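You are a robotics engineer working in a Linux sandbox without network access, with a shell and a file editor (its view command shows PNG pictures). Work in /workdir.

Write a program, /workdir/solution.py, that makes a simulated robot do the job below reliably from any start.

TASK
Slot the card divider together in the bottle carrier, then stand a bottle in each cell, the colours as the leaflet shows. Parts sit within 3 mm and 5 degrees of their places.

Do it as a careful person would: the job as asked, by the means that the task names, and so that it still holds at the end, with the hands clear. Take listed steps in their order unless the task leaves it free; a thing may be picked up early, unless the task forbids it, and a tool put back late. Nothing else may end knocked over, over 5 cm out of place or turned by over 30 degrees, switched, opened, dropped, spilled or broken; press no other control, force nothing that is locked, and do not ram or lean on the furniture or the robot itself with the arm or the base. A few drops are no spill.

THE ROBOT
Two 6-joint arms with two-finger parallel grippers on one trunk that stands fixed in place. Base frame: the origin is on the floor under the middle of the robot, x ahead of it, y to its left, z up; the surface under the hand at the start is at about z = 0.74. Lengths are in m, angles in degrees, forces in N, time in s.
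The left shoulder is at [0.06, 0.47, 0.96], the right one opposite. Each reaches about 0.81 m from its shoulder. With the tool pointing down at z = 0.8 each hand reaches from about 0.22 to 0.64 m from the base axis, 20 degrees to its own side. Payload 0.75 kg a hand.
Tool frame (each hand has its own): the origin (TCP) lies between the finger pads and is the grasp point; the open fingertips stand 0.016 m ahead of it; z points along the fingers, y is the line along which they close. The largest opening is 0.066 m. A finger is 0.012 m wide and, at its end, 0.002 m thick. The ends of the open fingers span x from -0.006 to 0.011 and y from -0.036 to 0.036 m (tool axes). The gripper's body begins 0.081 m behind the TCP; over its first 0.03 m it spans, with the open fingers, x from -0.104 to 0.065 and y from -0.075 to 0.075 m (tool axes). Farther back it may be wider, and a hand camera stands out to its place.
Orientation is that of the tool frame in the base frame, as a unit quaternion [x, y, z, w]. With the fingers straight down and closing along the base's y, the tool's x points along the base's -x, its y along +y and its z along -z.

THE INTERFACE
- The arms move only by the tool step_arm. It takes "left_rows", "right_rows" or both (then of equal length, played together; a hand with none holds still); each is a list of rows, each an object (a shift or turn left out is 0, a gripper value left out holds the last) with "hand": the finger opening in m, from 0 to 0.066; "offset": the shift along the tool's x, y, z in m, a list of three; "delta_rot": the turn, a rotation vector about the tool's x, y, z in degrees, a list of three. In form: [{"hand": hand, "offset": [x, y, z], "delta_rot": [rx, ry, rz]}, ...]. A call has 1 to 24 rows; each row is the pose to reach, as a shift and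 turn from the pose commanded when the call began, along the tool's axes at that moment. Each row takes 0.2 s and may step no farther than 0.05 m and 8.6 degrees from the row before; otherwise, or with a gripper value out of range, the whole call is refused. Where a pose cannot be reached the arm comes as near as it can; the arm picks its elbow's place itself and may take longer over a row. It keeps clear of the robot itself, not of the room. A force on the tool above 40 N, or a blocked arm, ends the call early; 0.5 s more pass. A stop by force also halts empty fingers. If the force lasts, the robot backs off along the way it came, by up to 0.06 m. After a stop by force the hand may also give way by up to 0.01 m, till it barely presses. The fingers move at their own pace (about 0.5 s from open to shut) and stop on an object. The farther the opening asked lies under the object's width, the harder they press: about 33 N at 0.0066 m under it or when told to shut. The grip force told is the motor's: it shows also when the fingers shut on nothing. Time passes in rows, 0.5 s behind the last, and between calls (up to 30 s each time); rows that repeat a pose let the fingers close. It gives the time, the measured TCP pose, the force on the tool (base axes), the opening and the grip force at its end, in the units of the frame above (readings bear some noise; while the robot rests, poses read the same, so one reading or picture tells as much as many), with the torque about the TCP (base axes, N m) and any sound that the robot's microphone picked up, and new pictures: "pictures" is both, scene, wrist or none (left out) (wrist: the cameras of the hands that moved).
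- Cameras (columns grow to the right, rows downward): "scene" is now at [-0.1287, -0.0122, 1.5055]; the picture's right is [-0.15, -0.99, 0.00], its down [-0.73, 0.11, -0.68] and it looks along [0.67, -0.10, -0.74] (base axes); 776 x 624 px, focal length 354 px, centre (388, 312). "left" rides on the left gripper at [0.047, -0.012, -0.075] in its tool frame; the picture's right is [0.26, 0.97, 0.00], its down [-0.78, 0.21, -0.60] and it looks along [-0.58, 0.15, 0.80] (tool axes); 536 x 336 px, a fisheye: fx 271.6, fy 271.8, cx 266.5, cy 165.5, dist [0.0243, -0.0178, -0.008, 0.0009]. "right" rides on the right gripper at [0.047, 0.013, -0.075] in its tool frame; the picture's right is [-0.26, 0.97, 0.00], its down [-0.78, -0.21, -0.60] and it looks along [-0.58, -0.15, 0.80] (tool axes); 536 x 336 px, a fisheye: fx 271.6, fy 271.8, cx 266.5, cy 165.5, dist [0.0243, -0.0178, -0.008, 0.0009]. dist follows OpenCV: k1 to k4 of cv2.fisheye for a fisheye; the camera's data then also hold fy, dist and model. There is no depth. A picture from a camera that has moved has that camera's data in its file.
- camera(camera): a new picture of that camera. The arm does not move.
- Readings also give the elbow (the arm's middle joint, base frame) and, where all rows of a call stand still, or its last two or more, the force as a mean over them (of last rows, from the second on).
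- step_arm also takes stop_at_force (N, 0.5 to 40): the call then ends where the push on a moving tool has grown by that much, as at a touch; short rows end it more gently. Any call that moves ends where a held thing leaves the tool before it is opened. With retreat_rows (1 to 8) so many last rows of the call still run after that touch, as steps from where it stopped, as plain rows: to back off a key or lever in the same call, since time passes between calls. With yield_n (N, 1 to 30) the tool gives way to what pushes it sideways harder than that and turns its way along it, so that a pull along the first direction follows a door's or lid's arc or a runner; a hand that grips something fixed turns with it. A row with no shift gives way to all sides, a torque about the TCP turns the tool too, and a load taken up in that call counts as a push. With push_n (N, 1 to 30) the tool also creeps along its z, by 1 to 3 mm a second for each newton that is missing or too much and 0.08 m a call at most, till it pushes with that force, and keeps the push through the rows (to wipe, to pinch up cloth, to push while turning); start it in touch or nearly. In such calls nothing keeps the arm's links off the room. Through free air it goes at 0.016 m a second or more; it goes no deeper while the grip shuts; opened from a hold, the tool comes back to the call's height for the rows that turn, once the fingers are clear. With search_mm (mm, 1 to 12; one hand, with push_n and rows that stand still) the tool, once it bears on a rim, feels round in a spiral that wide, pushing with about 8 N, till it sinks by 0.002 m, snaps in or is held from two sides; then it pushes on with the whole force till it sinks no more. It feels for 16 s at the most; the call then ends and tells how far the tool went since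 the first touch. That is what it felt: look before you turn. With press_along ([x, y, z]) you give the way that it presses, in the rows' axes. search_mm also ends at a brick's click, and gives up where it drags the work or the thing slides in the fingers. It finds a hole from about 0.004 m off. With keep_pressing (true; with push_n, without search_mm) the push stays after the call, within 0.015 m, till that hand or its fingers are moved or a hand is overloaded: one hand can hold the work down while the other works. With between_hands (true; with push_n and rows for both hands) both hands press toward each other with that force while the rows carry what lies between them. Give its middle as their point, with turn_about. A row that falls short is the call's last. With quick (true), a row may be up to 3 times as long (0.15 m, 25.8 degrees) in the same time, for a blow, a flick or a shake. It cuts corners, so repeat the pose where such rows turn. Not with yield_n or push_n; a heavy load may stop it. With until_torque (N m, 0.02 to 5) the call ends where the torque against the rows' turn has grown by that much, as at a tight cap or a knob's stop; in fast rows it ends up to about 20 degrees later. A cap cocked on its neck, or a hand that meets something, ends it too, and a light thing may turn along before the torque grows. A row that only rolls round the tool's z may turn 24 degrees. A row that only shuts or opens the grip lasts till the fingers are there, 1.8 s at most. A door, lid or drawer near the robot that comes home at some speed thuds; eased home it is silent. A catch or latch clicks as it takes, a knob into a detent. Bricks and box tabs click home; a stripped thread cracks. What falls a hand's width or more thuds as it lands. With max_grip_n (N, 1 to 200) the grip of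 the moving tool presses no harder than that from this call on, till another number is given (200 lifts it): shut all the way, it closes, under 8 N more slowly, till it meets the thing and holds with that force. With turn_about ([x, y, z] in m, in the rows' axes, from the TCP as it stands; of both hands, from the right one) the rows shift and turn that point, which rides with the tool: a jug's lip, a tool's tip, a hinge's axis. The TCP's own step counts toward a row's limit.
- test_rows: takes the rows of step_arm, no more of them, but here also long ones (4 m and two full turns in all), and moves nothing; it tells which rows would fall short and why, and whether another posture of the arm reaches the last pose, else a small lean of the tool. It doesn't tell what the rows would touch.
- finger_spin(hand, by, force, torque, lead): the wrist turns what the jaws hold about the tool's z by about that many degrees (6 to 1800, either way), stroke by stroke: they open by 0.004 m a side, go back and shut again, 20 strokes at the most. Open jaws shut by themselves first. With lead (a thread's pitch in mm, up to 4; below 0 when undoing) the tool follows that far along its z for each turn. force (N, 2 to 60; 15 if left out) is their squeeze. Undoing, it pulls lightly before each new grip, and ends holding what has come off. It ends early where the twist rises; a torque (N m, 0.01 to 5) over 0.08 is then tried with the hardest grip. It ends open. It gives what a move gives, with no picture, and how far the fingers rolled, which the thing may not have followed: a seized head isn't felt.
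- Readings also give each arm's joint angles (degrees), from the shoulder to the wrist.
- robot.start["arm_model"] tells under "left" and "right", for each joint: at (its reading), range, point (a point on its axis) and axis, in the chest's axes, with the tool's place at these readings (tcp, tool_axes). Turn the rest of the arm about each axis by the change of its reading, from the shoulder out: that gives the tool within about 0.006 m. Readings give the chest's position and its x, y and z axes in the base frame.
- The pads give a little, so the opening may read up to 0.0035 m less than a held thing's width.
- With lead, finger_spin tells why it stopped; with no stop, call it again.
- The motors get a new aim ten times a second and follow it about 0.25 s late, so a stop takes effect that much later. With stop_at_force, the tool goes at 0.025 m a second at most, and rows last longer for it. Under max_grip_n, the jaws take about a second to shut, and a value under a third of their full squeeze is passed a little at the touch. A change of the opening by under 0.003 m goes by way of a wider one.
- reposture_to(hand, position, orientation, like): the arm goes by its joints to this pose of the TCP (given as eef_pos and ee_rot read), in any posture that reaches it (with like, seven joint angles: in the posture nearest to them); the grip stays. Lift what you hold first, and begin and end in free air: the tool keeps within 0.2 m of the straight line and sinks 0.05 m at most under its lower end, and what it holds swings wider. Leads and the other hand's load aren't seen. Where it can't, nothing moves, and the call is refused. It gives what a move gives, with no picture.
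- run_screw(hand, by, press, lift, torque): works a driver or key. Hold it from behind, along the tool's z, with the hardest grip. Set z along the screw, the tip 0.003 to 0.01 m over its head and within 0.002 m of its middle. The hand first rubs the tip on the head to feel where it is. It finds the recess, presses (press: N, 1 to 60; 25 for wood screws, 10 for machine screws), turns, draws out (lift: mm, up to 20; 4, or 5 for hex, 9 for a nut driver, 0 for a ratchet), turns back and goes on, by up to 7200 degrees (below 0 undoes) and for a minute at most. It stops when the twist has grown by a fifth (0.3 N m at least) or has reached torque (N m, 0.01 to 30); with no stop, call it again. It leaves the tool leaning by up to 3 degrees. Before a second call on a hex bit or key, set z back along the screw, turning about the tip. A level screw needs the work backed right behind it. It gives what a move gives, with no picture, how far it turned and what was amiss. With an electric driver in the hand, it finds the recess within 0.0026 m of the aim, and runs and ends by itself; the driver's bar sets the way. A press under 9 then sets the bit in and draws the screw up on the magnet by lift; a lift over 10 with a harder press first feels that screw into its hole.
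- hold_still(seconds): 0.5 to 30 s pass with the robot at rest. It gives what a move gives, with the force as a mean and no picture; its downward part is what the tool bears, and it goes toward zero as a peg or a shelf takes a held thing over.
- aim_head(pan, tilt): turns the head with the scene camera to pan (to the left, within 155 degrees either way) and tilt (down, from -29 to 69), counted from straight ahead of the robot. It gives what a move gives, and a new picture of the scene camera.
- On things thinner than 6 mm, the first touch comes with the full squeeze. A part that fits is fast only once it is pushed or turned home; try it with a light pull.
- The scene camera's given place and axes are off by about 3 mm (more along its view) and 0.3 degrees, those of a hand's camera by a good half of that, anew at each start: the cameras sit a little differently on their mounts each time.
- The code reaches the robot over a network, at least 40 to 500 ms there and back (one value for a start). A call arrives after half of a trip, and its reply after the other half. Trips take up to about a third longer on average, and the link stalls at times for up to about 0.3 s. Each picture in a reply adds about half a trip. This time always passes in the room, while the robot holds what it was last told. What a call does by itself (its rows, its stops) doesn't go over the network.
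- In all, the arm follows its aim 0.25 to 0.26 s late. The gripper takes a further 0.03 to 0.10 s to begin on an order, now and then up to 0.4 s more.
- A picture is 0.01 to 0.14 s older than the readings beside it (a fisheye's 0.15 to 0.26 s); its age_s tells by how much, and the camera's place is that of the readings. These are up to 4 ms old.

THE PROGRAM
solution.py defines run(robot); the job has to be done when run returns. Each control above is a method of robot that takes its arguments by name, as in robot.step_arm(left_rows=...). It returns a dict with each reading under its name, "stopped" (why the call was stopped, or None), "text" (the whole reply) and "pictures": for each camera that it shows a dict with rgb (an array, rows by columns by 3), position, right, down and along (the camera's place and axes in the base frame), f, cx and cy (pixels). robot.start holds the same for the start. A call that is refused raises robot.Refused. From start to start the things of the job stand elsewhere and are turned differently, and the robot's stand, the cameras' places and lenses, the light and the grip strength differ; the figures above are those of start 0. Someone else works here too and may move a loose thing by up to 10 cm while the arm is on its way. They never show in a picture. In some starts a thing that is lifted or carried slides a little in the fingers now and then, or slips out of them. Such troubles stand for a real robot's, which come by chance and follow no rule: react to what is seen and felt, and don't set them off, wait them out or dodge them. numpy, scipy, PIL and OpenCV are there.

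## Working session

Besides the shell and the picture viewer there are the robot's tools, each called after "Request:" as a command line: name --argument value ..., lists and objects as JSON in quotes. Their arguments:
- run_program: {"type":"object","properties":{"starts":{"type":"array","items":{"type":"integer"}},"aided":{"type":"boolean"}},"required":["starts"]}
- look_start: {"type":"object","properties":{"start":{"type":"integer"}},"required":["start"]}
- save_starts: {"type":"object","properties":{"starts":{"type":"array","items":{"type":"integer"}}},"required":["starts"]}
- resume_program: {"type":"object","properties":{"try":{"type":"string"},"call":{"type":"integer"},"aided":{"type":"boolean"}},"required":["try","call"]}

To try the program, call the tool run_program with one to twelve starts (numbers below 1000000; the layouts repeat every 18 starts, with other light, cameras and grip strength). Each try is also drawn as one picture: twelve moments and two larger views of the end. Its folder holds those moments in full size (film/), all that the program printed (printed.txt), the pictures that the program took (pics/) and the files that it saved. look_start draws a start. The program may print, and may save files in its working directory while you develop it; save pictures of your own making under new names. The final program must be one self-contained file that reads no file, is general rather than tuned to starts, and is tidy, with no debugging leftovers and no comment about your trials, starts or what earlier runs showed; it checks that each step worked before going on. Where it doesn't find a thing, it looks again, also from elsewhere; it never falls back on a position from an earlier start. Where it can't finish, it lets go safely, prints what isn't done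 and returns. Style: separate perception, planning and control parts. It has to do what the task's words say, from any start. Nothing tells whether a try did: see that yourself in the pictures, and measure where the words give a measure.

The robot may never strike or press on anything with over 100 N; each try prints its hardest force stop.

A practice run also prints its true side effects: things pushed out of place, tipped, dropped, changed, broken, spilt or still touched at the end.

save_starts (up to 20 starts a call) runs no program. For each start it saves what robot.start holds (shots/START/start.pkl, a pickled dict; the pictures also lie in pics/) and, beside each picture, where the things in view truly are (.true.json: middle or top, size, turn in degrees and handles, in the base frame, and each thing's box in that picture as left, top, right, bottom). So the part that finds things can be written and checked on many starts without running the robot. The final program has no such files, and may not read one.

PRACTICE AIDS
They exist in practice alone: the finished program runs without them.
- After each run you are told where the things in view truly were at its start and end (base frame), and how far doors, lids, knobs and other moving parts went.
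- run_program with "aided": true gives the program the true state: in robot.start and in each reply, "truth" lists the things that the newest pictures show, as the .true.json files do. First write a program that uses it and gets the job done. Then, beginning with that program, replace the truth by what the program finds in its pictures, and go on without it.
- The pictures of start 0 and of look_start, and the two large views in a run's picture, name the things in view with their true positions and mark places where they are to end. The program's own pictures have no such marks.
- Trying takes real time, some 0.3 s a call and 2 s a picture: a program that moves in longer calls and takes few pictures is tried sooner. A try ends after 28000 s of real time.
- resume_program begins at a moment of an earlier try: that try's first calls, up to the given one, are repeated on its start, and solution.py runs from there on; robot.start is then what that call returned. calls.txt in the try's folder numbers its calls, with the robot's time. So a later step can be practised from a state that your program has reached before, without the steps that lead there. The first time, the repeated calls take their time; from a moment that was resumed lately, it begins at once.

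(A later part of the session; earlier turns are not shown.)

```bash
cd /workdir && cat src/e_plan.py
```

```text
# ======================================================================================================================
# Planning: clearance, routes and viewpoints
# ======================================================================================================================

WIDE_OPEN = 0.066
LONGEST_SPAN = 0.601
# The robot's own platform and the feet of its arms.
FURNITURE = [(pose([-0.13, 0, 0.785]), np.array([0.3, 0.7, 0.045]), 0),
             *((pose([0.06, y, 0.83]), np.full(3, 0.06), 0.06) for y in (-0.47, 0.47))]


def joined(balls):
    """One set of balls out of several, each for one posture or many."""
    return (np.concatenate([centres.reshape(-1, 3) for centres, _ in balls]),
            np.concatenate([np.broadcast_to(radii, centres.shape[:-1]).ravel() for centres, radii in balls]))


class Room:
    """What an arm has to keep clear of: the table (or a higher level), things and the other arm's balls."""

    def __init__(self, things, balls=None, level=TABLE):
        self.solids = FURNITURE + [solid for thing in things for solid in thing.solids()]
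        self.balls, self.level = balls, level

    def clearance(self, centres, radii):
        """The least gap of each set of balls, counted up to 5 cm."""
        points = centres.reshape(-1, 3)
        gaps = points[:, 2] - self.level
        for T, half, rounding in self.solids:
            near = (np.abs(points - T[:3, 3]) < np.abs(T[:3, :3]) @ half + 0.095).all(1)
            beyond = np.maximum(np.abs((points[near] - T[:3, 3]) @ T[:3, :3]) - half + [rounding, rounding, 0], 0)
            beside = np.maximum(np.hypot(beyond[:, 0], beyond[:, 1]) - rounding, 0)
            gaps[near] = np.minimum(gaps[near], np.hypot(beside, beyond[:, 2]))
        if self.balls is not None:
            distances, nearest = KDTree(self.balls[0]).query(points, 4)
            gaps = np.minimum(gaps, (distances - self.balls[1][nearest]).min(1))
        return np.minimum((gaps.reshape(centres.shape[:-1]) - radii).min(-1), 0.05)


def workable(chain, q):
    """Whether postures lie inside the joints' ranges, with neither elbow nor wrist straight or folded up."""
    margin = np.array([4, 1, 4, 4, 8, 4]) * DEG
    inside = ((q > chain.low + margin) & (q < chain.high - margin)).all(-1)
    wrist_bend = q[..., 4] + min(chain.errors[4], 0)
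    return inside & (q[..., 2] > 20 * DEG) & (q[..., 2] < 155 * DEG) & (wrist_bend > 9 * DEG)


def level_path(chain, stops):
    """A path through four stops on which the tool only turns as it must between the first and the last."""
    q = np.concatenate([np.linspace(a, b, 10) for a, b in zip(stops, stops[1:])])
    T, swing = chain.true_pose(q), rot(Z, q[:, 0])
    ends = Rotation.from_matrix((np.swapaxes(swing, 1, 2) @ T[:, :3, :3])[[0, -1]])
    R = swing @ Slerp([0, 1], ends)(np.clip((np.arange(30) - 10) / 9, 0, 1)).as_matrix()
    return chain.solve(pose(T[:, :3, 3] + (R - T[:, :3, :3])[:, :, 2] * chain.HAND, R))


def paced(chain, stops):
    """The path through the stops in rows of even length, shorter ones at both ends."""
    q = np.r_[[stops[0]], chain.divide(stops, 0.02, 5 * DEG)]
    T = chain.read_pose(q)
    D = inverse(T[:-1]) @ T[1:]
    length = np.r_[0, np.cumsum(np.max([np.linalg.norm(D[:, :3, 3], axis=1) / 0.028,
                                        Rotation.from_matrix(D[:, :3, :3]).magnitude() / (7 * DEG),
                                        np.abs(np.diff(q, axis=0)).max(1) / (10 * DEG)], axis=0) + 1e-9)]
    marks = np.cumsum(np.r_[0.35, 0.7, np.ones(max(int(length[-1]) - 1, 0)), 0.7, 0.35])
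    marks *= length[-1] / marks[-1]
    return np.transpose([np.interp(marks, length, column) for column in q.T])


def plan_route(chain, start, goal, tool_balls, room, upright=False, margin=0.015):
    """Rows from one posture to another, drawing the hand up and in on the way as far as needed; or None."""
    ends = room.clearance(*arm_balls(chain, np.array([start, goal]), tool_balls))
    for share, high in itertools.product((0, 0.15, 0.3, 0.5, 0.75, 1), ([5, 70], [-25, 110])):
        lifted = [q + share * np.r_[0, np.array(high) * DEG - q[1:3], 0, 0, 0] for q in (start, goal)]
        stops = np.array([start, *lifted, goal])
        if upright:
            stops = level_path(chain, stops)
            if not (np.abs(np.diff(stops, axis=0)) < 1).all() or (np.abs(stops[:, 3:]) > chain.high[3:] - DEG).any():
                continue
        path = paced(chain, stops)
        rows = np.arange(len(path))
        needed = np.minimum(np.minimum(ends[0] + 0.004 * rows, ends[1] + 0.004 * rows[::-1]) - 2 * MM, margin)
        if (room.clearance(*arm_balls(chain, path, tool_balls)) >= needed).all():
            return path
    return None


def parked(chain, q):
    """A posture beside the work, out of the scene camera's way."""
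    return np.r_[np.array([20 * np.sign(chain.shoulder[1]), -20, 108, 0, 88]) * DEG, np.clip(q[5], -2.7, 2.7)]


FROM_ABOVE = [(tilt, np.pi) for tilt in (25 * DEG, 37 * DEG, 50 * DEG, 62 * DEG)]
FROM_ASIDE = [(tilt, 0.0) for tilt in (-10 * DEG, 3 * DEG, 15 * DEG, 27 * DEG)]
ASKEW = [(tilt, roll) for tilt in (15 * DEG, 35 * DEG) for roll in (-np.pi / 2, np.pi / 2)]


def viewpoints(calibration, aim, distances, attitudes, room, margin):
    """Free postures in which the hand's camera looks at the aim, and the camera's poses in them."""
    chain, mount = calibration.chain, calibration.lens.mount
    azimuth, tilt, roll, distance = np.transpose(
        [(a, *b, c) for a in np.arange(24) * 15 * DEG for b in attitudes for c in distances])
    R = tool_rotation(azimuth, tilt, roll) @ mount[:3, :3]
    cameras = pose(aim - distance[:, None] * R[:, :, 2], R)
    q = chain.solve(cameras @ inverse(mount))
    free = workable(chain, q) & (q[:, 2] > 35 * DEG)
    free[free] = room.clearance(*arm_balls(chain, q[free], hand_balls(WIDE_OPEN))) >= margin
    return q[free], cameras[free]


def share_in_sight(lens, cameras, points, things=(), balls=None):
    """For each pose of a hand's camera the share of the points that it would show."""
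    shown = [lens.shows(lens.project(carry(inverse(T), points)), WIDE_OPEN) & ~hidden(T[:3, 3], points, things, balls)
             for T in cameras]
    return np.mean(shown, axis=1) if shown else np.zeros(0)


def travel(start, goals):
    return np.abs(goals - start).max(-1)


def rim_points(carrier):
    corners = carry(carrier.pose, patches(carrier)[0][0])
    return np.linspace(corners, np.roll(corners, 1, 0), 6, endpoint=False).reshape(-1, 3) + Z * MM


def plan_calibration_view(calibration, start, carrier, room):
    """The posture whose picture of the carrier tells most about the arm's errors; or None."""
    first = not calibration.sightings
    q, cameras = viewpoints(calibration, carrier.top, (0.3, 0.35) if first else (0.24, 0.3, 0.36),
                            FROM_ABOVE + FROM_ASIDE + ASKEW, room, 0.05 if first else 0.025)
    merit = 8 * share_in_sight(calibration.lens, cameras, rim_points(carrier)) - 0.7 * travel(start, q)
    if not first:
        merit += [np.linalg.slogdet(calibration.play(joints, []).spread)[1] for joints in q]
    merit -= 8 * (travel(start, q) < 10 * DEG)
    return q[merit.argmax()] if len(q) else None


def plan_overview(calibration, start, aim, carrier, room):
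    """A posture for a picture of the table round the aim, if possible with the carrier in it; or None."""
    q, cameras = viewpoints(calibration, aim, (0.3, 0.35), FROM_ABOVE + FROM_ASIDE[:1], room, 0.025)
    around = aim + np.r_[ring(0.08, 0)[::4], ring(0.17, 0)[::2]]
    merit = (2 * share_in_sight(calibration.lens, cameras, around) - 0.12 * travel(start, q)
             + share_in_sight(calibration.lens, cameras, rim_points(carrier)))
    return q[merit.argmax()] if len(q) else None


def plan_watch(calibration, start, thing, carrier, others, worker):
    """A posture from which the free hand sees a held thing over the carrier along the thing's y; or None."""
    x, y, z = SIZE[thing.kind] * [0.5, 0.5, 0.7]
    outline = carry(thing.pose, [[a * x, 0, b * z] for a in (-1, 1) for b in (0, 0.15, 0.3, 0.6, 1)] +
                    [[a * x, 0, 0] for a in (-0.5, 0, 0.5)])
    q, cameras = viewpoints(calibration, (2 * thing.pose[:3, 3] + carrier.top) / 3, (0.23, 0.28, 0.34), FROM_ASIDE,
                            Room(others, joined([worker])), 0.03)
    merit = np.abs(cameras[:, :3, 2] @ thing.pose[:3, 1]) - 0.15 * travel(start, q)
    merit -= 3 * np.linalg.norm(cameras[:, :3, 3] - thing.pose[:3, 3], axis=1)
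    if thing.kind == "bottle":
        # Glass shows best against the plain table, that is, from higher up.
        merit += 4 * np.minimum(unit(cameras[:, :3, 3] - thing.top)[:, 2], 0.3)
    best = np.argsort(-merit)[:70]
    in_the_way = (worker[0][len(worker[0]) // 2], worker[1])
    merit = merit[best] + sum(
        weight * share_in_sight(calibration.lens, cameras[best], points, things, in_the_way)
        for weight, points, things in ((2.5, outline, others), (1.5, rim_points(carrier), [*others, thing])))
    return q[best[merit.argmax()]] if len(q) else None


# ======================================================================================================================
# Planning: which hand takes a thing how, and by way of where
# ======================================================================================================================

RISES = np.array([0, 0.03, 0.06, 0.095, 0.125, 0.162])
TILTS = np.array([12, 20, 28, 35, 42, 48, 54, 59, 63, 67, 72]) * DEG
FINGERTIP = 0.016 * Z
# How far the fingers open round a thing, outside the carrier and in it.
OPENING_OUTSIDE = {"long": 0.022, "short": 0.022, "bottle": 0.036}
OPENING_INSIDE = {"long": 0.016, "short": 0.016, "bottle": 0.029}


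@dataclass(eq=False)
class Station:
    """How an arm stands at a thing: the thing's pose, the tool's in the thing's frame, the joints at each rise."""
    chain: Chain
    pose: np.ndarray
    grasp: np.ndarray
    joints: np.ndarray
    opening: float = 0.0
    cost: float = 0.0

    def swept(self, opening):
        return arm_balls(self.chain, self.joints, hand_balls(opening))


@dataclass
class Leg:
    """One hand's share in moving a thing."""
    start: Station
    end: Station
    cost: float


def raised(chain, T, rise):
    """Tool poses moved up, and toward the shoulder as far as reach demands; and that distance."""
    T = shifted(T, np.multiply.outer(rise, Z))
    wrist = chain.wrist_offset(T)
    allowed = np.sqrt(np.maximum(LONGEST_SPAN ** 2 - wrist[..., 2] ** 2, 0))
    pull = np.maximum(np.linalg.norm(wrist[..., :2], axis=-1) - allowed, 0)
    return shifted(T, -pull[..., None] * unit(wrist * [1, 1, 0])), pull


def grasps_for(kind):
    """Tool poses in the thing's frame, and their costs. For the sake of reach, a cap may be held nearer to the
    fingertips, and the long strip near its end or just pinched there."""
    def fan(point, tilts, cost, setback=0.0):
        return pose(point, tool_rotation(0.0, tilts)) @ pose(-setback * Z), cost + ((tilts / DEG - 35) / 20) ** 2

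    if kind == "bottle":
        fans = [fan([0, 0, 0.128], TILTS, 0), fan([0, 0, 0.128], TILTS[3:], 1.5, 0.008)]
    elif kind == "short":
        fans = [fan([-0.029, 0, 0.072], TILTS, 0)]
    else:
        fans = [fan([-0.025, 0, 0.072], TILTS, 0), fan([-0.075, 0, 0.072], TILTS[3:], 4),
                fan([-0.07, 0, 0.075], TILTS[:5], 4, FINGERTIP[2])]
    return tuple(map(np.concatenate, zip(*fans)))


def bite(kind, grasps):
    """How far the fingertips reach below the thing's top."""
    return SIZE[kind][2] - grasps[..., 2, 3] - grasps[..., 2, :3] @ FINGERTIP


def ways_round(kind, T):
    """The poses in which the thing looks the same."""
    turns = 36 if kind == "bottle" else 2
    return T @ pose(rotation=rot(Z, np.arange(turns) * 2 * np.pi / turns))


def ways_to_take(thing):
    """As ways_round; a strip may also be taken by fingers that lean across it. These aim a little beyond the strip,
    since it pushes them back and would bind in its stand if it leaned with them."""
    poses = ways_round(thing.kind, thing.pose)
    if thing.kind == "bottle":
        return poses
    leans = np.r_[0, mirrored(np.arange(3, 19, 1.5)[:, None], 0).ravel()] * DEG
    hinge = Z * (STRIP_HEIGHT + 5 * MM)
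    return (poses[:, None] @ pose(hinge, rot(X, leans)) @ pose(-hinge)).reshape(-1, 4, 4)


def find_stations(chain, kind, poses, choices, room, opening, straight, rises=RISES):
    """The best station for each grasp and each way that the wrist is rolled. The hand must be able to go straight
    up by `straight`, and the thing has to be clear of the room above that."""
    grasps, grasp_costs = choices
    T, pull = raised(chain, (poses[:, None] @ grasps)[:, :, None], rises)
    q = chain.solve(T)
    across = np.arcsin(np.abs(poses[:, 2, 1] - poses[0, 2, 1] * np.sign(poses[:, :3, 0] @ poses[0, :3, 0])))
    wrench = np.outer(across, bite(kind, grasps))
    able = workable(chain, q).all(-1) & ~pull[..., rises <= straight].any(-1) & (wrench < 2.3 * MM)
    way, grasp = np.nonzero(able & (np.abs(np.diff(q, axis=-2)) < 1).all((-1, -2)))
    q, pull = q[way, grasp], pull[way, grasp]
    gap = room.clearance(*arm_balls(chain, q, hand_balls(opening))).min(-1)
    for index in np.unique(grasp):
        load = arm_balls(chain, q[grasp == index][:, rises > straight], load_balls(kind, inverse(grasps[index])))
        drawn_in = pull[grasp == index][:, rises > straight] > 0
        gap[grasp == index] = np.minimum(gap[grasp == index],
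                                         np.where(drawn_in, room.clearance(*load), 1).min(-1, initial=1))
    cost = (grasp_costs[grasp] + across[way] / DEG + 8 * wrench[way, grasp] / MM + np.exp((0.008 - gap) / 0.004)
            + np.exp((36 * DEG - q[:, rises <= straight, 2].min(-1)) / (8 * DEG)) + 10 * pull[:, -1]
            + np.exp((20 * DEG - q[..., 4].min(-1)) / (8 * DEG)) + np.exp((q[:, 0, 1] - 66 * DEG) / (2 * DEG))
            + np.exp((np.abs(q[..., 5]).max(-1) - 168 * DEG) / (5 * DEG)) + 0.2 * np.abs(np.pi - np.abs(q[:, 0, 5])))
    return {(grasp[k], q[k, 0, 5] > 0): Station(chain, poses[way[k]], grasps[grasp[k]], q[k], opening, cost[k])
            for k in np.argsort(-cost) if gap[k] > 3 * MM}


def best_leg(kind, starts, ends):
    """The cheapest pair of stations with one grasp; a bottle is not swung round to the wrist's other roll."""
    legs = [Leg(a, b, a.cost + b.cost + 0.2 * travel(a.joints[-1], b.joints[-1]))
            for (grasp, roll), a in starts.items() for (other_grasp, other_roll), b in ends.items()
            if grasp == other_grasp and (roll == other_roll or kind != "bottle")]
    return min(legs, key=lambda leg: leg.cost, default=None)


def total(legs):
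    return sum(leg.cost + 2.5 for leg in legs) if legs and all(legs) else np.inf


def plan_move(chains, thing, goal, others, spots=(), held=None):
    """One or two legs that bring the thing to the goal, or None. Between two legs a strip goes from hand to hand and
    a bottle stands on one of the spots. `held` is the station of a hand that has the thing already."""
    kind, room, choices = thing.kind, Room(others), grasps_for(thing.kind)
    if held:
        choices = np.r_[choices[0], [held.grasp]], np.r_[choices[1], 0]

    def stations(poses):
        inside = overlaps(Thing(kind, poses[0]), [other for other in others if other.kind == "carrier"])
        opening, straight = (OPENING_INSIDE[kind], RISES[3]) if inside else (OPENING_OUTSIDE[kind], RISES[1])
        return {chain: {key: station for key, station
                        in find_stations(chain, kind, poses, choices, room, opening, straight).items()
                        if not inside or kind == "bottle" or bite(kind, station.grasp) > 0.012} for chain in chains}

    def legs(starts, ends):
        return [best_leg(kind, starts[chain], ends[chain]) for chain in starts]

    starts = ({held.chain: {(len(choices[0]) - 1, held.joints[0, 5] > 0): held}} if held
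              else stations(ways_to_take(thing)))
    if not any(starts.values()):
        return None
    ends = stations(ways_round(kind, goal))
    plans = [[leg] for leg in legs(starts, ends)]
    if min(map(total, plans)) > 6 and any(ends.values()):
        if kind == "bottle":
            vias = [stations(ways_round(kind, spot)) for spot in spots]
        else:
            vias = [{chain: meeting(chain, kind, choices, room, x, y) for chain in chains}
                    for x in (0.34, 0.42) for y in (-0.05, 0.05)]
        plans += [[first, second] for via in vias for first in legs(starts, via) for second in legs(via, ends)
                  if first and second and (kind == "bottle" or first.end.chain is not second.start.chain)]
    best = min(plans, key=total)
    return best if total(best) < np.inf else None


def meeting(chain, kind, choices, room, x, y):
    """Stations at a strip that is held up across the table, each hand keeping to its own end."""
    T = on_table(x, y, -np.sign(chain.shoulder[1]) * np.pi / 2, RISES[-1] + 0.01)
    stations = find_stations(chain, kind, T[None], choices, room, OPENING_OUTSIDE[kind], 1.0, RISES[:3])
    return {key: station for key, station in stations.items() if carry(station.grasp, -0.1 * Z)[0] < -0.078}


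def free_spots(things):
    """Places on the table with room round a bottle, those that both arms reach best first."""
    spots = np.mgrid[0.27:0.66:0.03, -0.54:0.4:0.03, TABLE:TABLE + 1].reshape(3, -1).T
    column = spots[:, None] + np.outer([0, 0.06, 0.12], Z)
    spots = spots[Room(things, level=0).clearance(column, np.array([0.01, 0.035, 0.035])) > 0.03]
    return [pose(spot) for spot in spots[np.argsort(np.hypot(spots[:, 0] - 0.06, np.abs(spots[:, 1]) + 0.47))]]


def spread_out(spots, count):
    return [thing.pose for thing in apart([Thing("bottle", spot) for spot in spots], 0.07)[:count]]


def plan_filling(chains, table, place, relays, without=()):
    """The loose part for a place, and its legs. Of like parts, one farther left goes to a place farther left."""
    parts = sorted((part for part in table.loose if place.takes(part)), key=lambda part: part.pose[1, 3])
    if place.kind == "bottle" and any(other.colour == place.colour and other.offset[0, 3] > place.offset[0, 3]
                                      for other in table.open_places):
        parts.reverse()
    options = []
    for rank, part in enumerate(parts):
        legs = plan_move(chains, part, table.in_carrier(place.offset), table.things(part, *without), relays)
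        options.append((total(legs) + 4 * rank, part, legs))
        if options[-1][0] < 4 * rank + 8:
            break
    return min(options, key=lambda option: option[0], default=(0, None, None))[1:]


def plan_aside(chains, table, thing, spots, held=None):
    """The legs that put a thing down well away from the carrier and the strips, or None."""
    busy = [table.carrier, *table.stands]
    spots = [spot for spot in spots if min(flat_distance(spot, other.pose) for other in busy) > 0.26
             and flat_distance(spot, thing.pose) > 0.05]
    plans = [plan_move(chains, thing, spot, table.things(thing), held=held) for spot in spread_out(spots, 5)]
    return min(plans, key=total, default=None)


def plan_step(chains, table, spots, load=None, held=None):
    """The thing to move next, its place (None for a bottle that is only in the way) and its legs; or None.
    What a hand holds, or what stands amiss in the carrier, comes first."""
    place, relays = table.open_places[0], spread_out(spots, 6)
    first = load or next((part for part in table.loose if overlaps(part, [table.carrier])), None)
    if first:
        legs = place.takes(first) and plan_move(chains, first, table.in_carrier(place.offset), table.things(first),
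                                                relays, held)
        if legs:
            return first, place, legs
        legs = first.kind == "bottle" and plan_aside(chains, table, first, spots, held)
        return (first, None, legs) if legs else None
    part, legs = plan_filling(chains, table, place, relays)
    if total(legs) > 8:
        bottles = [thing for thing in table.loose if thing.kind == "bottle"]
        free_part, free_legs = plan_filling(chains, table, place, relays, bottles)
        if total(free_legs) < total(legs) - 5:
            swept = joined([station.swept(station.opening) for leg in free_legs for station in (leg.start, leg.end)])
            gaps = {bottle: Room([bottle], level=0).clearance(*swept) for bottle in bottles if bottle is not free_part}
            for bottle in sorted((bottle for bottle in gaps if gaps[bottle] < 0.01), key=gaps.get):
                aside = plan_aside(chains, table, bottle, spots)
                if aside:
                    return bottle, None, aside
    return (part, place, legs) if legs else None
```

```bash
cd /workdir && cat src/f_arm.py src/g_skills.py
```

```text
# ======================================================================================================================
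# Control: moving an arm
# ======================================================================================================================

RUN_UP = 9 * MM
# The share of a miss that the next try allows for; the rest is scatter.
LEARNING = 0.35


class Trouble(Exception):
    """A step did not work."""


class NotSeen(Trouble):
    """A picture does not show a thing where it was thought to be."""


class Arm:
    """Drives one arm along joint paths, leading each joint by its sag and by the friction in its way of travel."""

    SAG = np.array([0, 0.165, 0.18, 0.55, 0.55, 0]) * DEG
    FRICTION = np.array([0.27, 0.18, 0.40, 0.14, 0.11, 0.28]) * DEG
    FRICTION_PER_LOAD = np.array([0, 0.077, 0, 0.15, 0, 0]) * DEG
    REVERSAL = np.array([0.05, 0.1, 0.12, 0.15, 0.15, 0.2]) * DEG
    LEAST_ELBOW = 17 * DEG

    def __init__(self, robot, side):
        self.robot, self.side = robot, side
        self.chain = Chain(side, robot.start)
        self.load = self.in_hand = None
        self.note(robot.start)
        self.calibration = Calibration(self.chain, self.q, robot.start["pictures"][side])
        self.command = self.resting_command()

    def note(self, reply):
        self.q = self.chain.joints_from(reply)
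        self.opening = reply[self.side + "_gripper_width"]
        if self.load:
            self.load.pose = self.pose @ self.in_hand

    @property
    def pose(self):
        return self.chain.true_pose(self.q)

    def tool_balls(self):
        balls = hand_balls(self.opening)
        return np.r_[balls, load_balls(self.load.kind, self.in_hand)] if self.load else balls

    def balls(self):
        return arm_balls(self.chain, self.q, hand_balls(self.opening))

    def trail(self, q, way):
        """How far the joints come to rest from their command after travelling this way."""
        torque = self.chain.gravity(q, BOTTLE_WEIGHT if self.load and self.load.kind == "bottle" else 0.0)
        return self.SAG * torque - way * (self.FRICTION + self.FRICTION_PER_LOAD * np.abs(torque))

    def resting_command(self):
        return self.q - self.trail(self.q, 0.0)

    def anchor(self):
        """In free air: command an absolute pose, so that later steps, which are relative, start from a known one."""
        self.command = self.resting_command()
        T = self.chain.read_pose(self.command)
        like = np.insert(self.command * self.chain.signs / DEG, 2, 0.0)
        self.note(self.robot.reposture_to(hand=self.side, position=T[:3, 3].tolist(), like=like.tolist(),
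                                          orientation=Rotation.from_matrix(T[:3, :3]).as_quat().tolist()))

    def send(self, commands, opening=None, **options):
        """Play joint commands as rows, as many calls as that takes."""
        commands = self.chain.divide([self.command, *commands], 0.045, 8 * DEG)
        for first in range(0, len(commands), 24):
            part = commands[first:first + 24]
            steps = inverse(self.chain.read_pose(self.command)) @ self.chain.read_pose(part)
            rows = [{"offset": T[:3, 3].round(6).tolist(),
                     "delta_rot": Rotation.from_matrix(T[:3, :3]).as_rotvec(degrees=True).round(4).tolist()}
                    for T in steps]
            if opening is not None:
                rows = [dict(row, hand=opening) for row in rows]
            reply = self.robot.step_arm(**{self.side + "_rows": rows}, **options)
            self.note(reply)
            self.command = part[-1]
            if reply["stopped"] or "out of reach" in reply["text"]:
                self.command = self.resting_command()
                raise Trouble(f"the {self.side} arm stopped: {reply['stopped'] or 'out of reach'}")

    def follow(self, path, opening=None):
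        """Move through the joint readings of the path, one row each."""
        if np.isnan(path).any():
            raise Trouble(f"the {self.side} arm does not reach")
        commands, way = [], np.zeros(6)
        for before, q in zip([self.q, *path], path):
            way = np.clip(way + (q - before) / self.REVERSAL, -1, 1)
            commands.append(q - self.trail(q, way))
        low = np.where(np.arange(6) == 2, self.LEAST_ELBOW, self.chain.low + 0.5 * DEG)
        self.send(np.clip(commands, low, self.chain.high - 0.5 * DEG), opening)

    def glide(self, *goals, step=0.012):
        """Move the tool in straight lines through true poses."""
        poses = [self.pose]
        for goal in goals:
            twist = twist_between(poses[-1], goal, goal[:3, 3])
            rows = int(max(np.linalg.norm(twist[:3]) / step, np.linalg.norm(twist[3:]) / (2 * DEG))) + 1
            poses.extend(line(poses[-1], goal, rows))
        self.follow(self.chain.solve(np.array(poses[1:])))

    def settle(self, goal, point, tolerance, tries=4):
        """Come down to a pose, anew from just above till a point of the tool's frame is where it should be.
        Shorter corrections would get lost in the joints' friction."""
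        aim = goal
        for _ in range(tries):
            run_up = [shifted(aim, RUN_UP * Z)] if self.pose[2, 3] < aim[2, 3] + RUN_UP else []
            self.glide(*run_up, aim, step=7 * MM)
            miss = carry(self.pose, point) - carry(goal, point)
            if np.linalg.norm(miss * [1, 1, 0.5]) < tolerance:
                break
            aim = shifted(aim, -LEARNING * miss.clip(-3 * MM, 3 * MM))

    def move_over(self, T, first, last, opening=None):
        """Move up or down between two heights above a pose, gently at both ends."""
        share = (1 - np.cos(np.linspace(0, np.pi, int(abs(last - first) / 0.018) + 3)[1:])) / 2
        self.follow(self.chain.solve(raised(self.chain, T, first + share * (last - first))[0]), opening)

    def rise(self, height):
        self.move_over(self.pose, 0.0, height)

    def grip(self, opening):
        self.send([self.resting_command()], opening)

    def feels(self, kind):
        """Whether the shut fingers stand as far apart as a thing of this kind keeps them."""
        return 0.011 < self.opening < 0.024 if kind == "bottle" else 0.001 < self.opening < 0.008

    def let_go(self, opening):
        self.load = None
        self.grip(opening)

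    def load_play(self):
        """How the load may sit otherwise than thought: it can slide and swivel between the pads."""
        turn = [0.7, 1.8, 0.7] if self.load.kind == "bottle" else [0.5, 3, 0.5]
        return play_in(self.pose, [self.load], np.array([3, 1.2, 3]) * MM, np.array(turn) * DEG)


# ======================================================================================================================
# Control: both arms and the cameras
# ======================================================================================================================

class Rig:
    """Moves the arms among the things and past each other, and looks with the cameras."""

    def __init__(self, robot, table):
        self.robot, self.table = robot, table
        self.arms = [Arm(robot, side) for side in SIDES]
        self.surveyed = False

    def arm_at(self, station):
        return next(arm for arm in self.arms if arm.chain is station.chain)

    def other(self, arm):
        return next(other for other in self.arms if other is not arm)

    def room(self, arm):
        """Till all parts are found, a bottle may stand anywhere."""
        level = TABLE if self.surveyed else TABLE + BOTTLE_HEIGHT
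        return Room(self.table.things(arm.load), self.other(arm).balls(), level)

    def route(self, arm, goal):
        balls = arm.tool_balls() if arm.load else np.r_[arm.tool_balls(), hand_balls(WIDE_OPEN)]
        upright = bool(arm.load) and arm.load.kind == "bottle"
        path = plan_route(arm.chain, arm.q, goal, balls, self.room(arm), upright)
        return plan_route(arm.chain, arm.q, goal, balls, self.room(arm)) if path is None and upright else path

    def travel(self, arm, goal, right_of_way=True):
        """Bring the arm to a posture, an empty hand wide open; with right of way the other arm is parked if need be."""
        path = self.route(arm, goal)
        if path is None and right_of_way:
            self.park(self.other(arm))
            path = self.route(arm, goal)
        if path is None:
            raise Trouble(f"the {arm.side} arm has no free way")
        arm.follow(path, None if arm.load else WIDE_OPEN)

    def park(self, arm, right_of_way=False):
        goal = parked(arm.chain, arm.q)
        if travel(arm.q, goal) > 5 * DEG:
            self.travel(arm, goal, right_of_way)

    def approach(self, station):
        """Clear the station of the other arm and go to its top."""
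        arm = self.arm_at(station)
        other = self.other(arm)
        if not other.load and Room([], other.balls(), level=0).clearance(*station.swept(WIDE_OPEN)).min() < 0.025:
            self.park(other)
        self.travel(arm, station.joints[-1], not other.load)
        return arm

    def scene_view(self):
        picture = self.robot.camera(camera="scene")["pictures"]["scene"]
        centres, radii = joined([arm.balls() for arm in self.arms])
        return View(picture["rgb"], Lens(picture), frame_of(picture), self.table.things(), (centres, radii + 0.01))

    def hand_views(self, arms):
        reply = self.robot.hold_still(seconds=0.5)
        for arm in self.arms:
            arm.chain.slack = np.eye(4)
            arm.note(reply)
        return [View(self.robot.camera(camera=arm.side)["pictures"][arm.side]["rgb"], arm.calibration.lens,
                     arm.calibration.camera_pose(arm.q, arm.chain.errors), self.table.things(),
                     self.other(arm).balls(), arm.opening) for arm in arms]

    def look(self, arms, things, plays=(), sought=()):
        """Take a picture with each arm's camera and bring the things, the loads and the arms into line with them."""
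        views, holders = self.hand_views(arms), [arm for arm in arms if arm.load]
        expected = [view.pose for view in views]
        own = [arm.calibration.play(arm.q, [view, arm.load] if arm.load else [view]) for arm, view in zip(arms, views)]
        things, plays = [*(arm.load for arm in holders), *things], [*own, *plays, *(a.load_play() for a in holders)]
        others, carrier = self.table.things(), self.table.carrier
        if not locate(views, things, plays, others, sought):
            raise NotSeen("not seen where expected: " + " or ".join(thing.name for thing in sought))
        for arm, view, T, play in zip(arms, views, expected, own):
            if carrier in things and support([view], carrier, others) > 0.7:
                arm.calibration.learn(arm.q, T, view.pose, play)
            arm.calibration.pin(arm.q, view.pose)
        for arm in holders:
            if arm.load.kind == "bottle" and len(views) > 1 and arm.load.pose[2, 3] > TABLE + STRIP_HEIGHT:
                find_swivel(views, arm.load, arm.pose, self.table.things(arm.load))
            arm.in_hand = inverse(arm.pose) @ arm.load.pose
        return views


# ======================================================================================================================
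# Control: skills
# ======================================================================================================================

RIM = SIZE["carrier"][2] - FLOOR
END_PLAY = 0.5 * MM
HOVER = 1.5 * MM
HELD_UP = 3.6 * MM
# How high over its place a load is first looked at.
FIRST_LOOK = {"long": 0.073, "short": 0.104, "bottle": 0.125}


def close_on(arm, thing, way, station):
    """From just above, shut the fingers on a thing; `way` turns its frame to that in which the grasp is given."""
    grasp = station.grasp
    arm.settle(thing.pose @ way @ grasp, np.zeros(3), 1.8 * MM)
    arm.grip(0.0)
    if not arm.feels(thing.kind):
        arm.grip(station.opening)
        raise Trouble(f"the {arm.side} hand missed the {thing.name}")
    # The pads centre the thing and square it, so only its place in their plane is left over.
    offset = twist_between(inverse(grasp), inverse(arm.pose) @ thing.pose @ way, np.zeros(3))
    arm.load, arm.in_hand = thing, twisted(inverse(grasp), offset * [1, 0, 1, 0, 1, 0], np.zeros(3))


def check_load(arm):
    if not arm.feels(arm.load.kind):
        raise Trouble(f"the {arm.load.name} has left the {arm.side} hand")


def take(rig, thing, station):
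    way, turn = inverse(thing.pose) @ station.pose, DEG * (thing.kind in STRIPS)
    arm = rig.approach(station)
    rig.look([arm], [thing], [sliding(thing, 5 * MM, 2 * turn)], [thing])
    arm.move_over(thing.pose @ way @ station.grasp, RISES[-1], 0.035, station.opening)
    rig.look([arm], [thing], [sliding(thing, 3 * MM, turn)], [thing])
    close_on(arm, thing, way, station)
    try:
        if thing.kind in STRIPS:
            arm.glide(shifted(arm.pose, RISES[1] * Z), step=5 * MM)
        arm.rise(station.pose[2, 3] + RISES[-1] - thing.pose[2, 3])
    except Trouble:
        if thing.pose[2, 3] < station.pose[2, 3] + RISES[1]:
            arm.let_go(station.opening)
        raise
    check_load(arm)


def hand_over(rig, giving, taking):
    giver = rig.approach(giving)
    giver.move_over(giving.pose @ giving.grasp, RISES[2], 0.0)
    taker, strip, way = rig.approach(taking), giver.load, inverse(giving.pose) @ taking.pose
    check_load(giver)
    rig.look([taker, giver], [], [], [strip])
    taker.move_over(strip.pose @ way @ taking.grasp, RISES[2], RISES[1], taking.opening)
    close_on(taker, strip, way, taking)
    giver.let_go(giving.opening)
    giver.glide(shifted(giver.pose @ pose(-0.04 * Z), 0.03 * Z))
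    check_load(taker)


def set_down(rig, station):
    arm = rig.approach(station)
    thing = arm.load
    arm.move_over(station.pose @ station.grasp, RISES[-1], RISES[1])
    check_load(arm)
    rig.look([arm], [], [], [thing])
    arm.glide(shifted(station.pose, 6 * MM * Z) @ inverse(arm.in_hand))
    arm.glide(shifted(station.pose, -2 * MM * Z) @ inverse(arm.in_hand), step=3 * MM)
    arm.let_go(station.opening)
    thing.pose = station.pose
    arm.rise(RISES[3])
    rig.look([arm], [thing], [sliding(thing, 3 * MM)], [thing])


def post_watcher(rig, arm, station):
    """Bring the free hand's camera to where it sees the load over its place; the arms that can look at it."""
    watcher, table = rig.other(arm), rig.table
    hovering = replace(arm.load, pose=shifted(station.pose, max(FIRST_LOOK[arm.load.kind] - 0.025, 0.08) * Z))
    goal = plan_watch(watcher.calibration, watcher.q, hovering, table.carrier, table.things(arm.load),
                      station.swept(arm.opening))
    if goal is None or rig.route(watcher, goal) is None:
        return [arm]
    rig.travel(watcher, goal, right_of_way=False)
    return [arm, watcher]


class Insertion:
    """Brings a hand's load home in the carrier. Targets are poses of the load in the carrier's frame."""

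    def __init__(self, rig, station, place):
        self.rig, self.table, self.station, self.place = rig, rig.table, station, place
        self.opening = station.opening
        self.home = inverse(rig.table.carrier.pose) @ station.pose
        self.arm = rig.approach(station)
        self.part = self.arm.load
        self.eyes = post_watcher(rig, self.arm, station)

    def tool_at(self, target):
        return self.table.in_carrier(target) @ inverse(self.arm.in_hand)

    def measure(self):
        check_load(self.arm)
        self.rig.look(self.eyes, self.table.landmarks, [self.table.carrier_play()], [self.table.carrier, self.part])

    def miss(self, target):
        """How far the ends of the load's foot are from where the target has them, along the carrier's axes."""
        foot = np.outer([-0.5, 0.5], X * SIZE[self.part.kind][0])
        return carry(inverse(self.table.carrier.pose) @ self.part.pose, foot) - carry(target, foot)

    def align(self, target):
        """In free air: look, and bring the load to the target, till a look finds it nearly there."""
        for _ in range(4):
            self.measure()
            if np.abs(self.miss(target) * [1, 1, 0.2]).max() < 4 * MM:
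                return
            self.arm.glide(self.tool_at(target))
        raise Trouble(f"the {self.part.name} does not come to rest over the {self.place.name}")

    def lower(self, start, *targets):
        """Go through the targets; where the load does not get there, go back to the start and try again."""
        allowance = np.zeros(3)
        for _ in range(4):
            self.arm.glide(*(self.tool_at(shifted(T, allowance)) for T in (start, *targets)), step=5 * MM)
            miss = self.miss(targets[-1])
            if max(np.abs(miss[:, :2]).max(), miss[:, 2].max()) < HELD_UP:
                return
            allowance[:2] -= LEARNING * miss[:, :2].mean(0).clip(-3 * MM, 3 * MM)
        raise Trouble(f"the {self.part.name} is blocked on its way into the {self.place.name}")

    def descend(self, start, *stages):
        """Lower by stages, each of which ends shortly past an edge that the load may meet."""
        for stage in stages:
            self.lower(start, *stage)
            start = stage[-1]

    def above(self, height, aside=(0, 0)):
        return shifted(self.home, [*aside, height])

    def nosing(self, depth, gap, tail=10 * MM):
        """The strip with its far corner so deep under the rim and so far from the wall, its near one higher by tail."""
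        length = SIZE[self.part.kind][0]
        corner = [length / 2 + END_PLAY - gap - max(depth, 0) * tail / length, 0, RIM - depth]
        return self.home @ pose(corner, rot(Y, np.arcsin(tail / length))) @ pose(-length / 2 * X)

    def slot_strip(self):
        """The far corner goes into its groove and up to the wall; then the near end has room to swing in."""
        poised = self.nosing(-5 * MM, 2.3 * MM)
        if self.part.kind == "short":
            over_slot = self.above(STRIP_HEIGHT + 6 * MM)
            self.align(over_slot)
            self.descend(over_slot, [self.above(STRIP_HEIGHT - 9 * MM)], [poised])
            self.measure()
        else:
            self.align(poised)
        back = -END_PLAY * self.home[:2, 0]
        self.descend(poised, [self.nosing(3 * MM, 2.3 * MM), self.nosing(6 * MM, -1.3 * MM)],
                     [self.nosing(7 * MM, -1.5 * MM, 0.0)],
                     [self.nosing(14 * MM, -1.5 * MM, 0.0), self.above(0.025, back), self.above(HOVER, back)])

    def stand_bottle(self):
        """The foot passes the divider's top a little outward, and then the lower rim along the divider."""
        x, y = self.place.offset[:2, 3]
        outward = np.array([np.sign(x) * (abs(x) > PITCH), np.sign(y)]) * MM
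        poised = self.above(STRIP_HEIGHT + 0.01, 3 * outward)
        self.align(poised)
        self.descend(poised, [self.above(STRIP_HEIGHT - 7 * MM, 3 * outward)],
                     [self.above(RIM + 8 * MM, -2.2 * outward), self.above(RIM - 7 * MM, -2.2 * outward)],
                     [self.above(HOVER + RUN_UP + 3 * MM)])

    def check_depth(self):
        self.measure()
        miss = self.miss(self.home)
        if np.abs(miss[:, :2]).max() > 7 * MM or miss[:, 2].max() > (0.022 if self.part.kind == "bottle" else 7 * MM):
            raise Trouble(f"the {self.part.name} has not gone home in the {self.place.name}")

    def release(self):
        """Let go of the load, a bottle centred just over the floor, and see how it sits."""
        arm, part, table = self.arm, self.part, self.table
        if part.kind == "bottle":
            arm.settle(self.tool_at(self.above(HOVER)), carry(arm.in_hand, 0.02 * Z), 1.1 * MM, tries=6)
        arm.let_go(self.opening)
        part.pose = table.in_carrier(self.home)
        arm.rise(RISES[3])
        arm.grip(WIDE_OPEN)
        seat = (sliding(part, 2 * MM) if part.kind == "bottle"
                else play_in(part.pose, [part], np.array([1, 1, 2]) * MM, np.array([1, 1, 0.5]) * DEG))
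        riding = sliding(table.carrier, 2 * MM, 0.7 * DEG, [*table.seated, part])
        self.rig.look(self.eyes, [part, *table.landmarks], [riding, seat], [table.carrier, part])

    def grip_again(self):
        self.arm.move_over(self.part.pose @ self.station.grasp, RISES[3], RISES[1], self.opening)
        close_on(self.arm, self.part, np.eye(4), self.station)
        if self.part.kind in STRIPS:
            self.lower(self.above(2 * HOVER), self.home)

    def carry_out(self):
        arm, part, table = self.arm, self.part, self.table
        arm.move_over(self.tool_at(self.home), RISES[-1], FIRST_LOOK[part.kind])
        if part.kind == "bottle":
            self.stand_bottle()
        else:
            self.slot_strip()
        self.check_depth()
        self.release()
        for tolerance in (2.2 * MM, 2.4 * MM, 2.7 * MM):
            if not table.sits_right(part, self.place, tolerance):
                self.grip_again()
                self.release()
        if not table.sits_right(part, self.place):
            raise Trouble(f"the {part.name} does not sit right in the {self.place.name}")
        table.loose.remove(part)
        self.place.part = part
```

```bash
cd /workdir && cat src/h_job.py
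```

```text
# ======================================================================================================================
# Control: the job
# ======================================================================================================================

HEAD_AIMS = [(-6, 50), (12, 46), (-22, 54)]
OVERVIEWS = {"left": [(0.42, 0.28), (0.62, 0.28), (0.62, 0.05)],
             "right": [(0.33, -0.1), (0.62, -0.14), (0.62, -0.42), (0.36, -0.42)]}
CALIBRATION_VIEWS = 5
MOST_STEPS, MOST_TROUBLES = 150, 6


class Job:
    def __init__(self, robot):
        self.robot, self.table = robot, Table()
        self.rig = Rig(robot, self.table)
        self.scene = None
        self.surveys = 0

    def find_carrier(self):
        """With the arms out of the way, find the carrier in the scene camera, turning the head if need be."""
        table = self.table
        for arm in self.rig.arms:
            self.rig.park(arm, right_of_way=True)
        for pan, tilt in HEAD_AIMS:
            self.robot.aim_head(pan=pan, tilt=tilt)
            self.scene = self.rig.scene_view()
            if table.find_fixtures([self.scene]):
                return
        raise NotSeen("the carrier or the leaflet is not to be seen")

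    def calibrate(self, arm):
        """Look at the carrier from several postures to learn how the arm truly stands."""
        views = []
        for _ in range(2 * CALIBRATION_VIEWS):
            if len(arm.calibration.sightings) >= CALIBRATION_VIEWS:
                return views
            goal = plan_calibration_view(arm.calibration, arm.q, self.table.carrier, self.rig.room(arm))
            if goal is not None:
                self.rig.travel(arm, goal)
                views += self.rig.look([arm], self.table.landmarks, [], [self.table.carrier])
        raise Trouble(f"the {arm.side} hand's camera does not show the carrier well enough")

    def overview(self, arm):
        """Pictures of the arm's half of the table, from somewhat other places at each survey."""
        views, table = [], self.table
        aside = rot(Z, 2.4 * self.surveys) @ X * min(self.surveys, 1) * 0.05
        for x, y in OVERVIEWS[arm.side]:
            goal = plan_overview(arm.calibration, arm.q, aside + [x, y, TABLE + 0.06], table.carrier, self.rig.room(arm))
            if goal is not None:
                self.rig.travel(arm, goal)
                views += self.rig.look([arm], table.landmarks, [table.carrier_play()])
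        return views

    def survey(self):
        """Find all parts with the hands' cameras, looking again from elsewhere while one is missing."""
        table, views = self.table, []
        self.find_carrier()
        for _ in range(3):
            for arm in reversed(self.rig.arms):
                self.rig.park(self.rig.other(arm), right_of_way=True)
                views += self.calibrate(arm) + self.overview(arm)
            self.surveys += 1
            table.take_stock(views, self.scene)
            if not table.lacking():
                self.rig.surveyed = True
                return
        raise Trouble("no part found for the " + ", ".join(place.name for place in table.lacking()))

    def holding(self):
        """The load of the hand that has one, and how that hand stands."""
        arm = next((arm for arm in self.rig.arms if arm.load), None)
        return (arm.load, Station(arm.chain, arm.load.pose, inverse(arm.in_hand), arm.q[None])) if arm else (None, None)

    def spots(self):
        things = self.table.things(self.holding()[0])
        return [spot for spot in free_spots(things) if looks_bare(self.scene, spot, things)]

    def step(self):
        """Do the one thing that brings the next open place nearer to being filled."""
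        rig, table = self.rig, self.table
        for arm in rig.arms:
            arm.chain.slack = np.eye(4)
        load, held = self.holding()
        plan = plan_step([arm.chain for arm in rig.arms], table, self.spots(), load, held)
        if plan is None:
            raise Trouble(f"no way to fill the {table.open_places[0].name}")
        thing, place, legs = plan
        if not load:
            take(rig, thing, legs[0].start)
        elif len(legs) == 1 and place:
            Insertion(rig, legs[0].end, place).carry_out()
        elif thing.kind == "bottle":
            set_down(rig, legs[0].end)
        else:
            hand_over(rig, legs[0].end, legs[1].start)

    def lift_hands(self):
        for arm in self.rig.arms:
            if arm.load and not arm.feels(arm.load.kind):
                arm.let_go(OPENING_INSIDE[arm.load.kind])
            lowest = arm.load.pose[2, 3] if arm.load else arm.pose[2, 3] - 0.03
            if lowest < TABLE + RISES[-1] - 0.01:
                arm.rise(TABLE + RISES[-1] - lowest)
            arm.anchor()

    def recover(self, trouble):
        """Lift the hands clear, and have the table surveyed anew unless a part is still in hand."""
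        self.lift_hands()
        if not self.holding()[0]:
            self.rig.surveyed = False
        elif isinstance(trouble, NotSeen):
            self.find_carrier()

    def work(self):
        """Fill the places one by one; give up where one and the same place has seen too many troubles."""
        troubles, trouble = Counter(), Trouble()
        for _ in range(MOST_STEPS):
            places = self.table.open_places
            if not places or troubles[places[0]] > MOST_TROUBLES:
                break
            try:
                if trouble:
                    self.recover(trouble)
                trouble = None
                if self.rig.surveyed:
                    self.step()
                else:
                    self.survey()
            except (Trouble, self.robot.Refused) as error:
                print(f"Trouble: {error}.")
                trouble = error
                troubles[places[0]] += 1

    def withdraw(self):
        """Put down what a hand still holds, and take the hands away."""
        self.lift_hands()
        load, held = self.holding()
        if load:
            legs = plan_aside([held.chain], self.table, load, self.spots(), held)
            if legs:
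                set_down(self.rig, legs[0].end)
        for arm in self.rig.arms:
            self.rig.park(arm, right_of_way=True)

    def finish(self):
        try:
            self.withdraw()
        except (Trouble, self.robot.Refused) as error:
            print(f"Trouble: {error}.")
        if self.table.open_places:
            print("Not done: nothing sits in the " + ", ".join(place.name for place in self.table.open_places) + ".")
        else:
            print("Done: the divider and all bottles are in place.")


def run(robot):
    job = Job(robot)
    job.work()
    job.finish()
```

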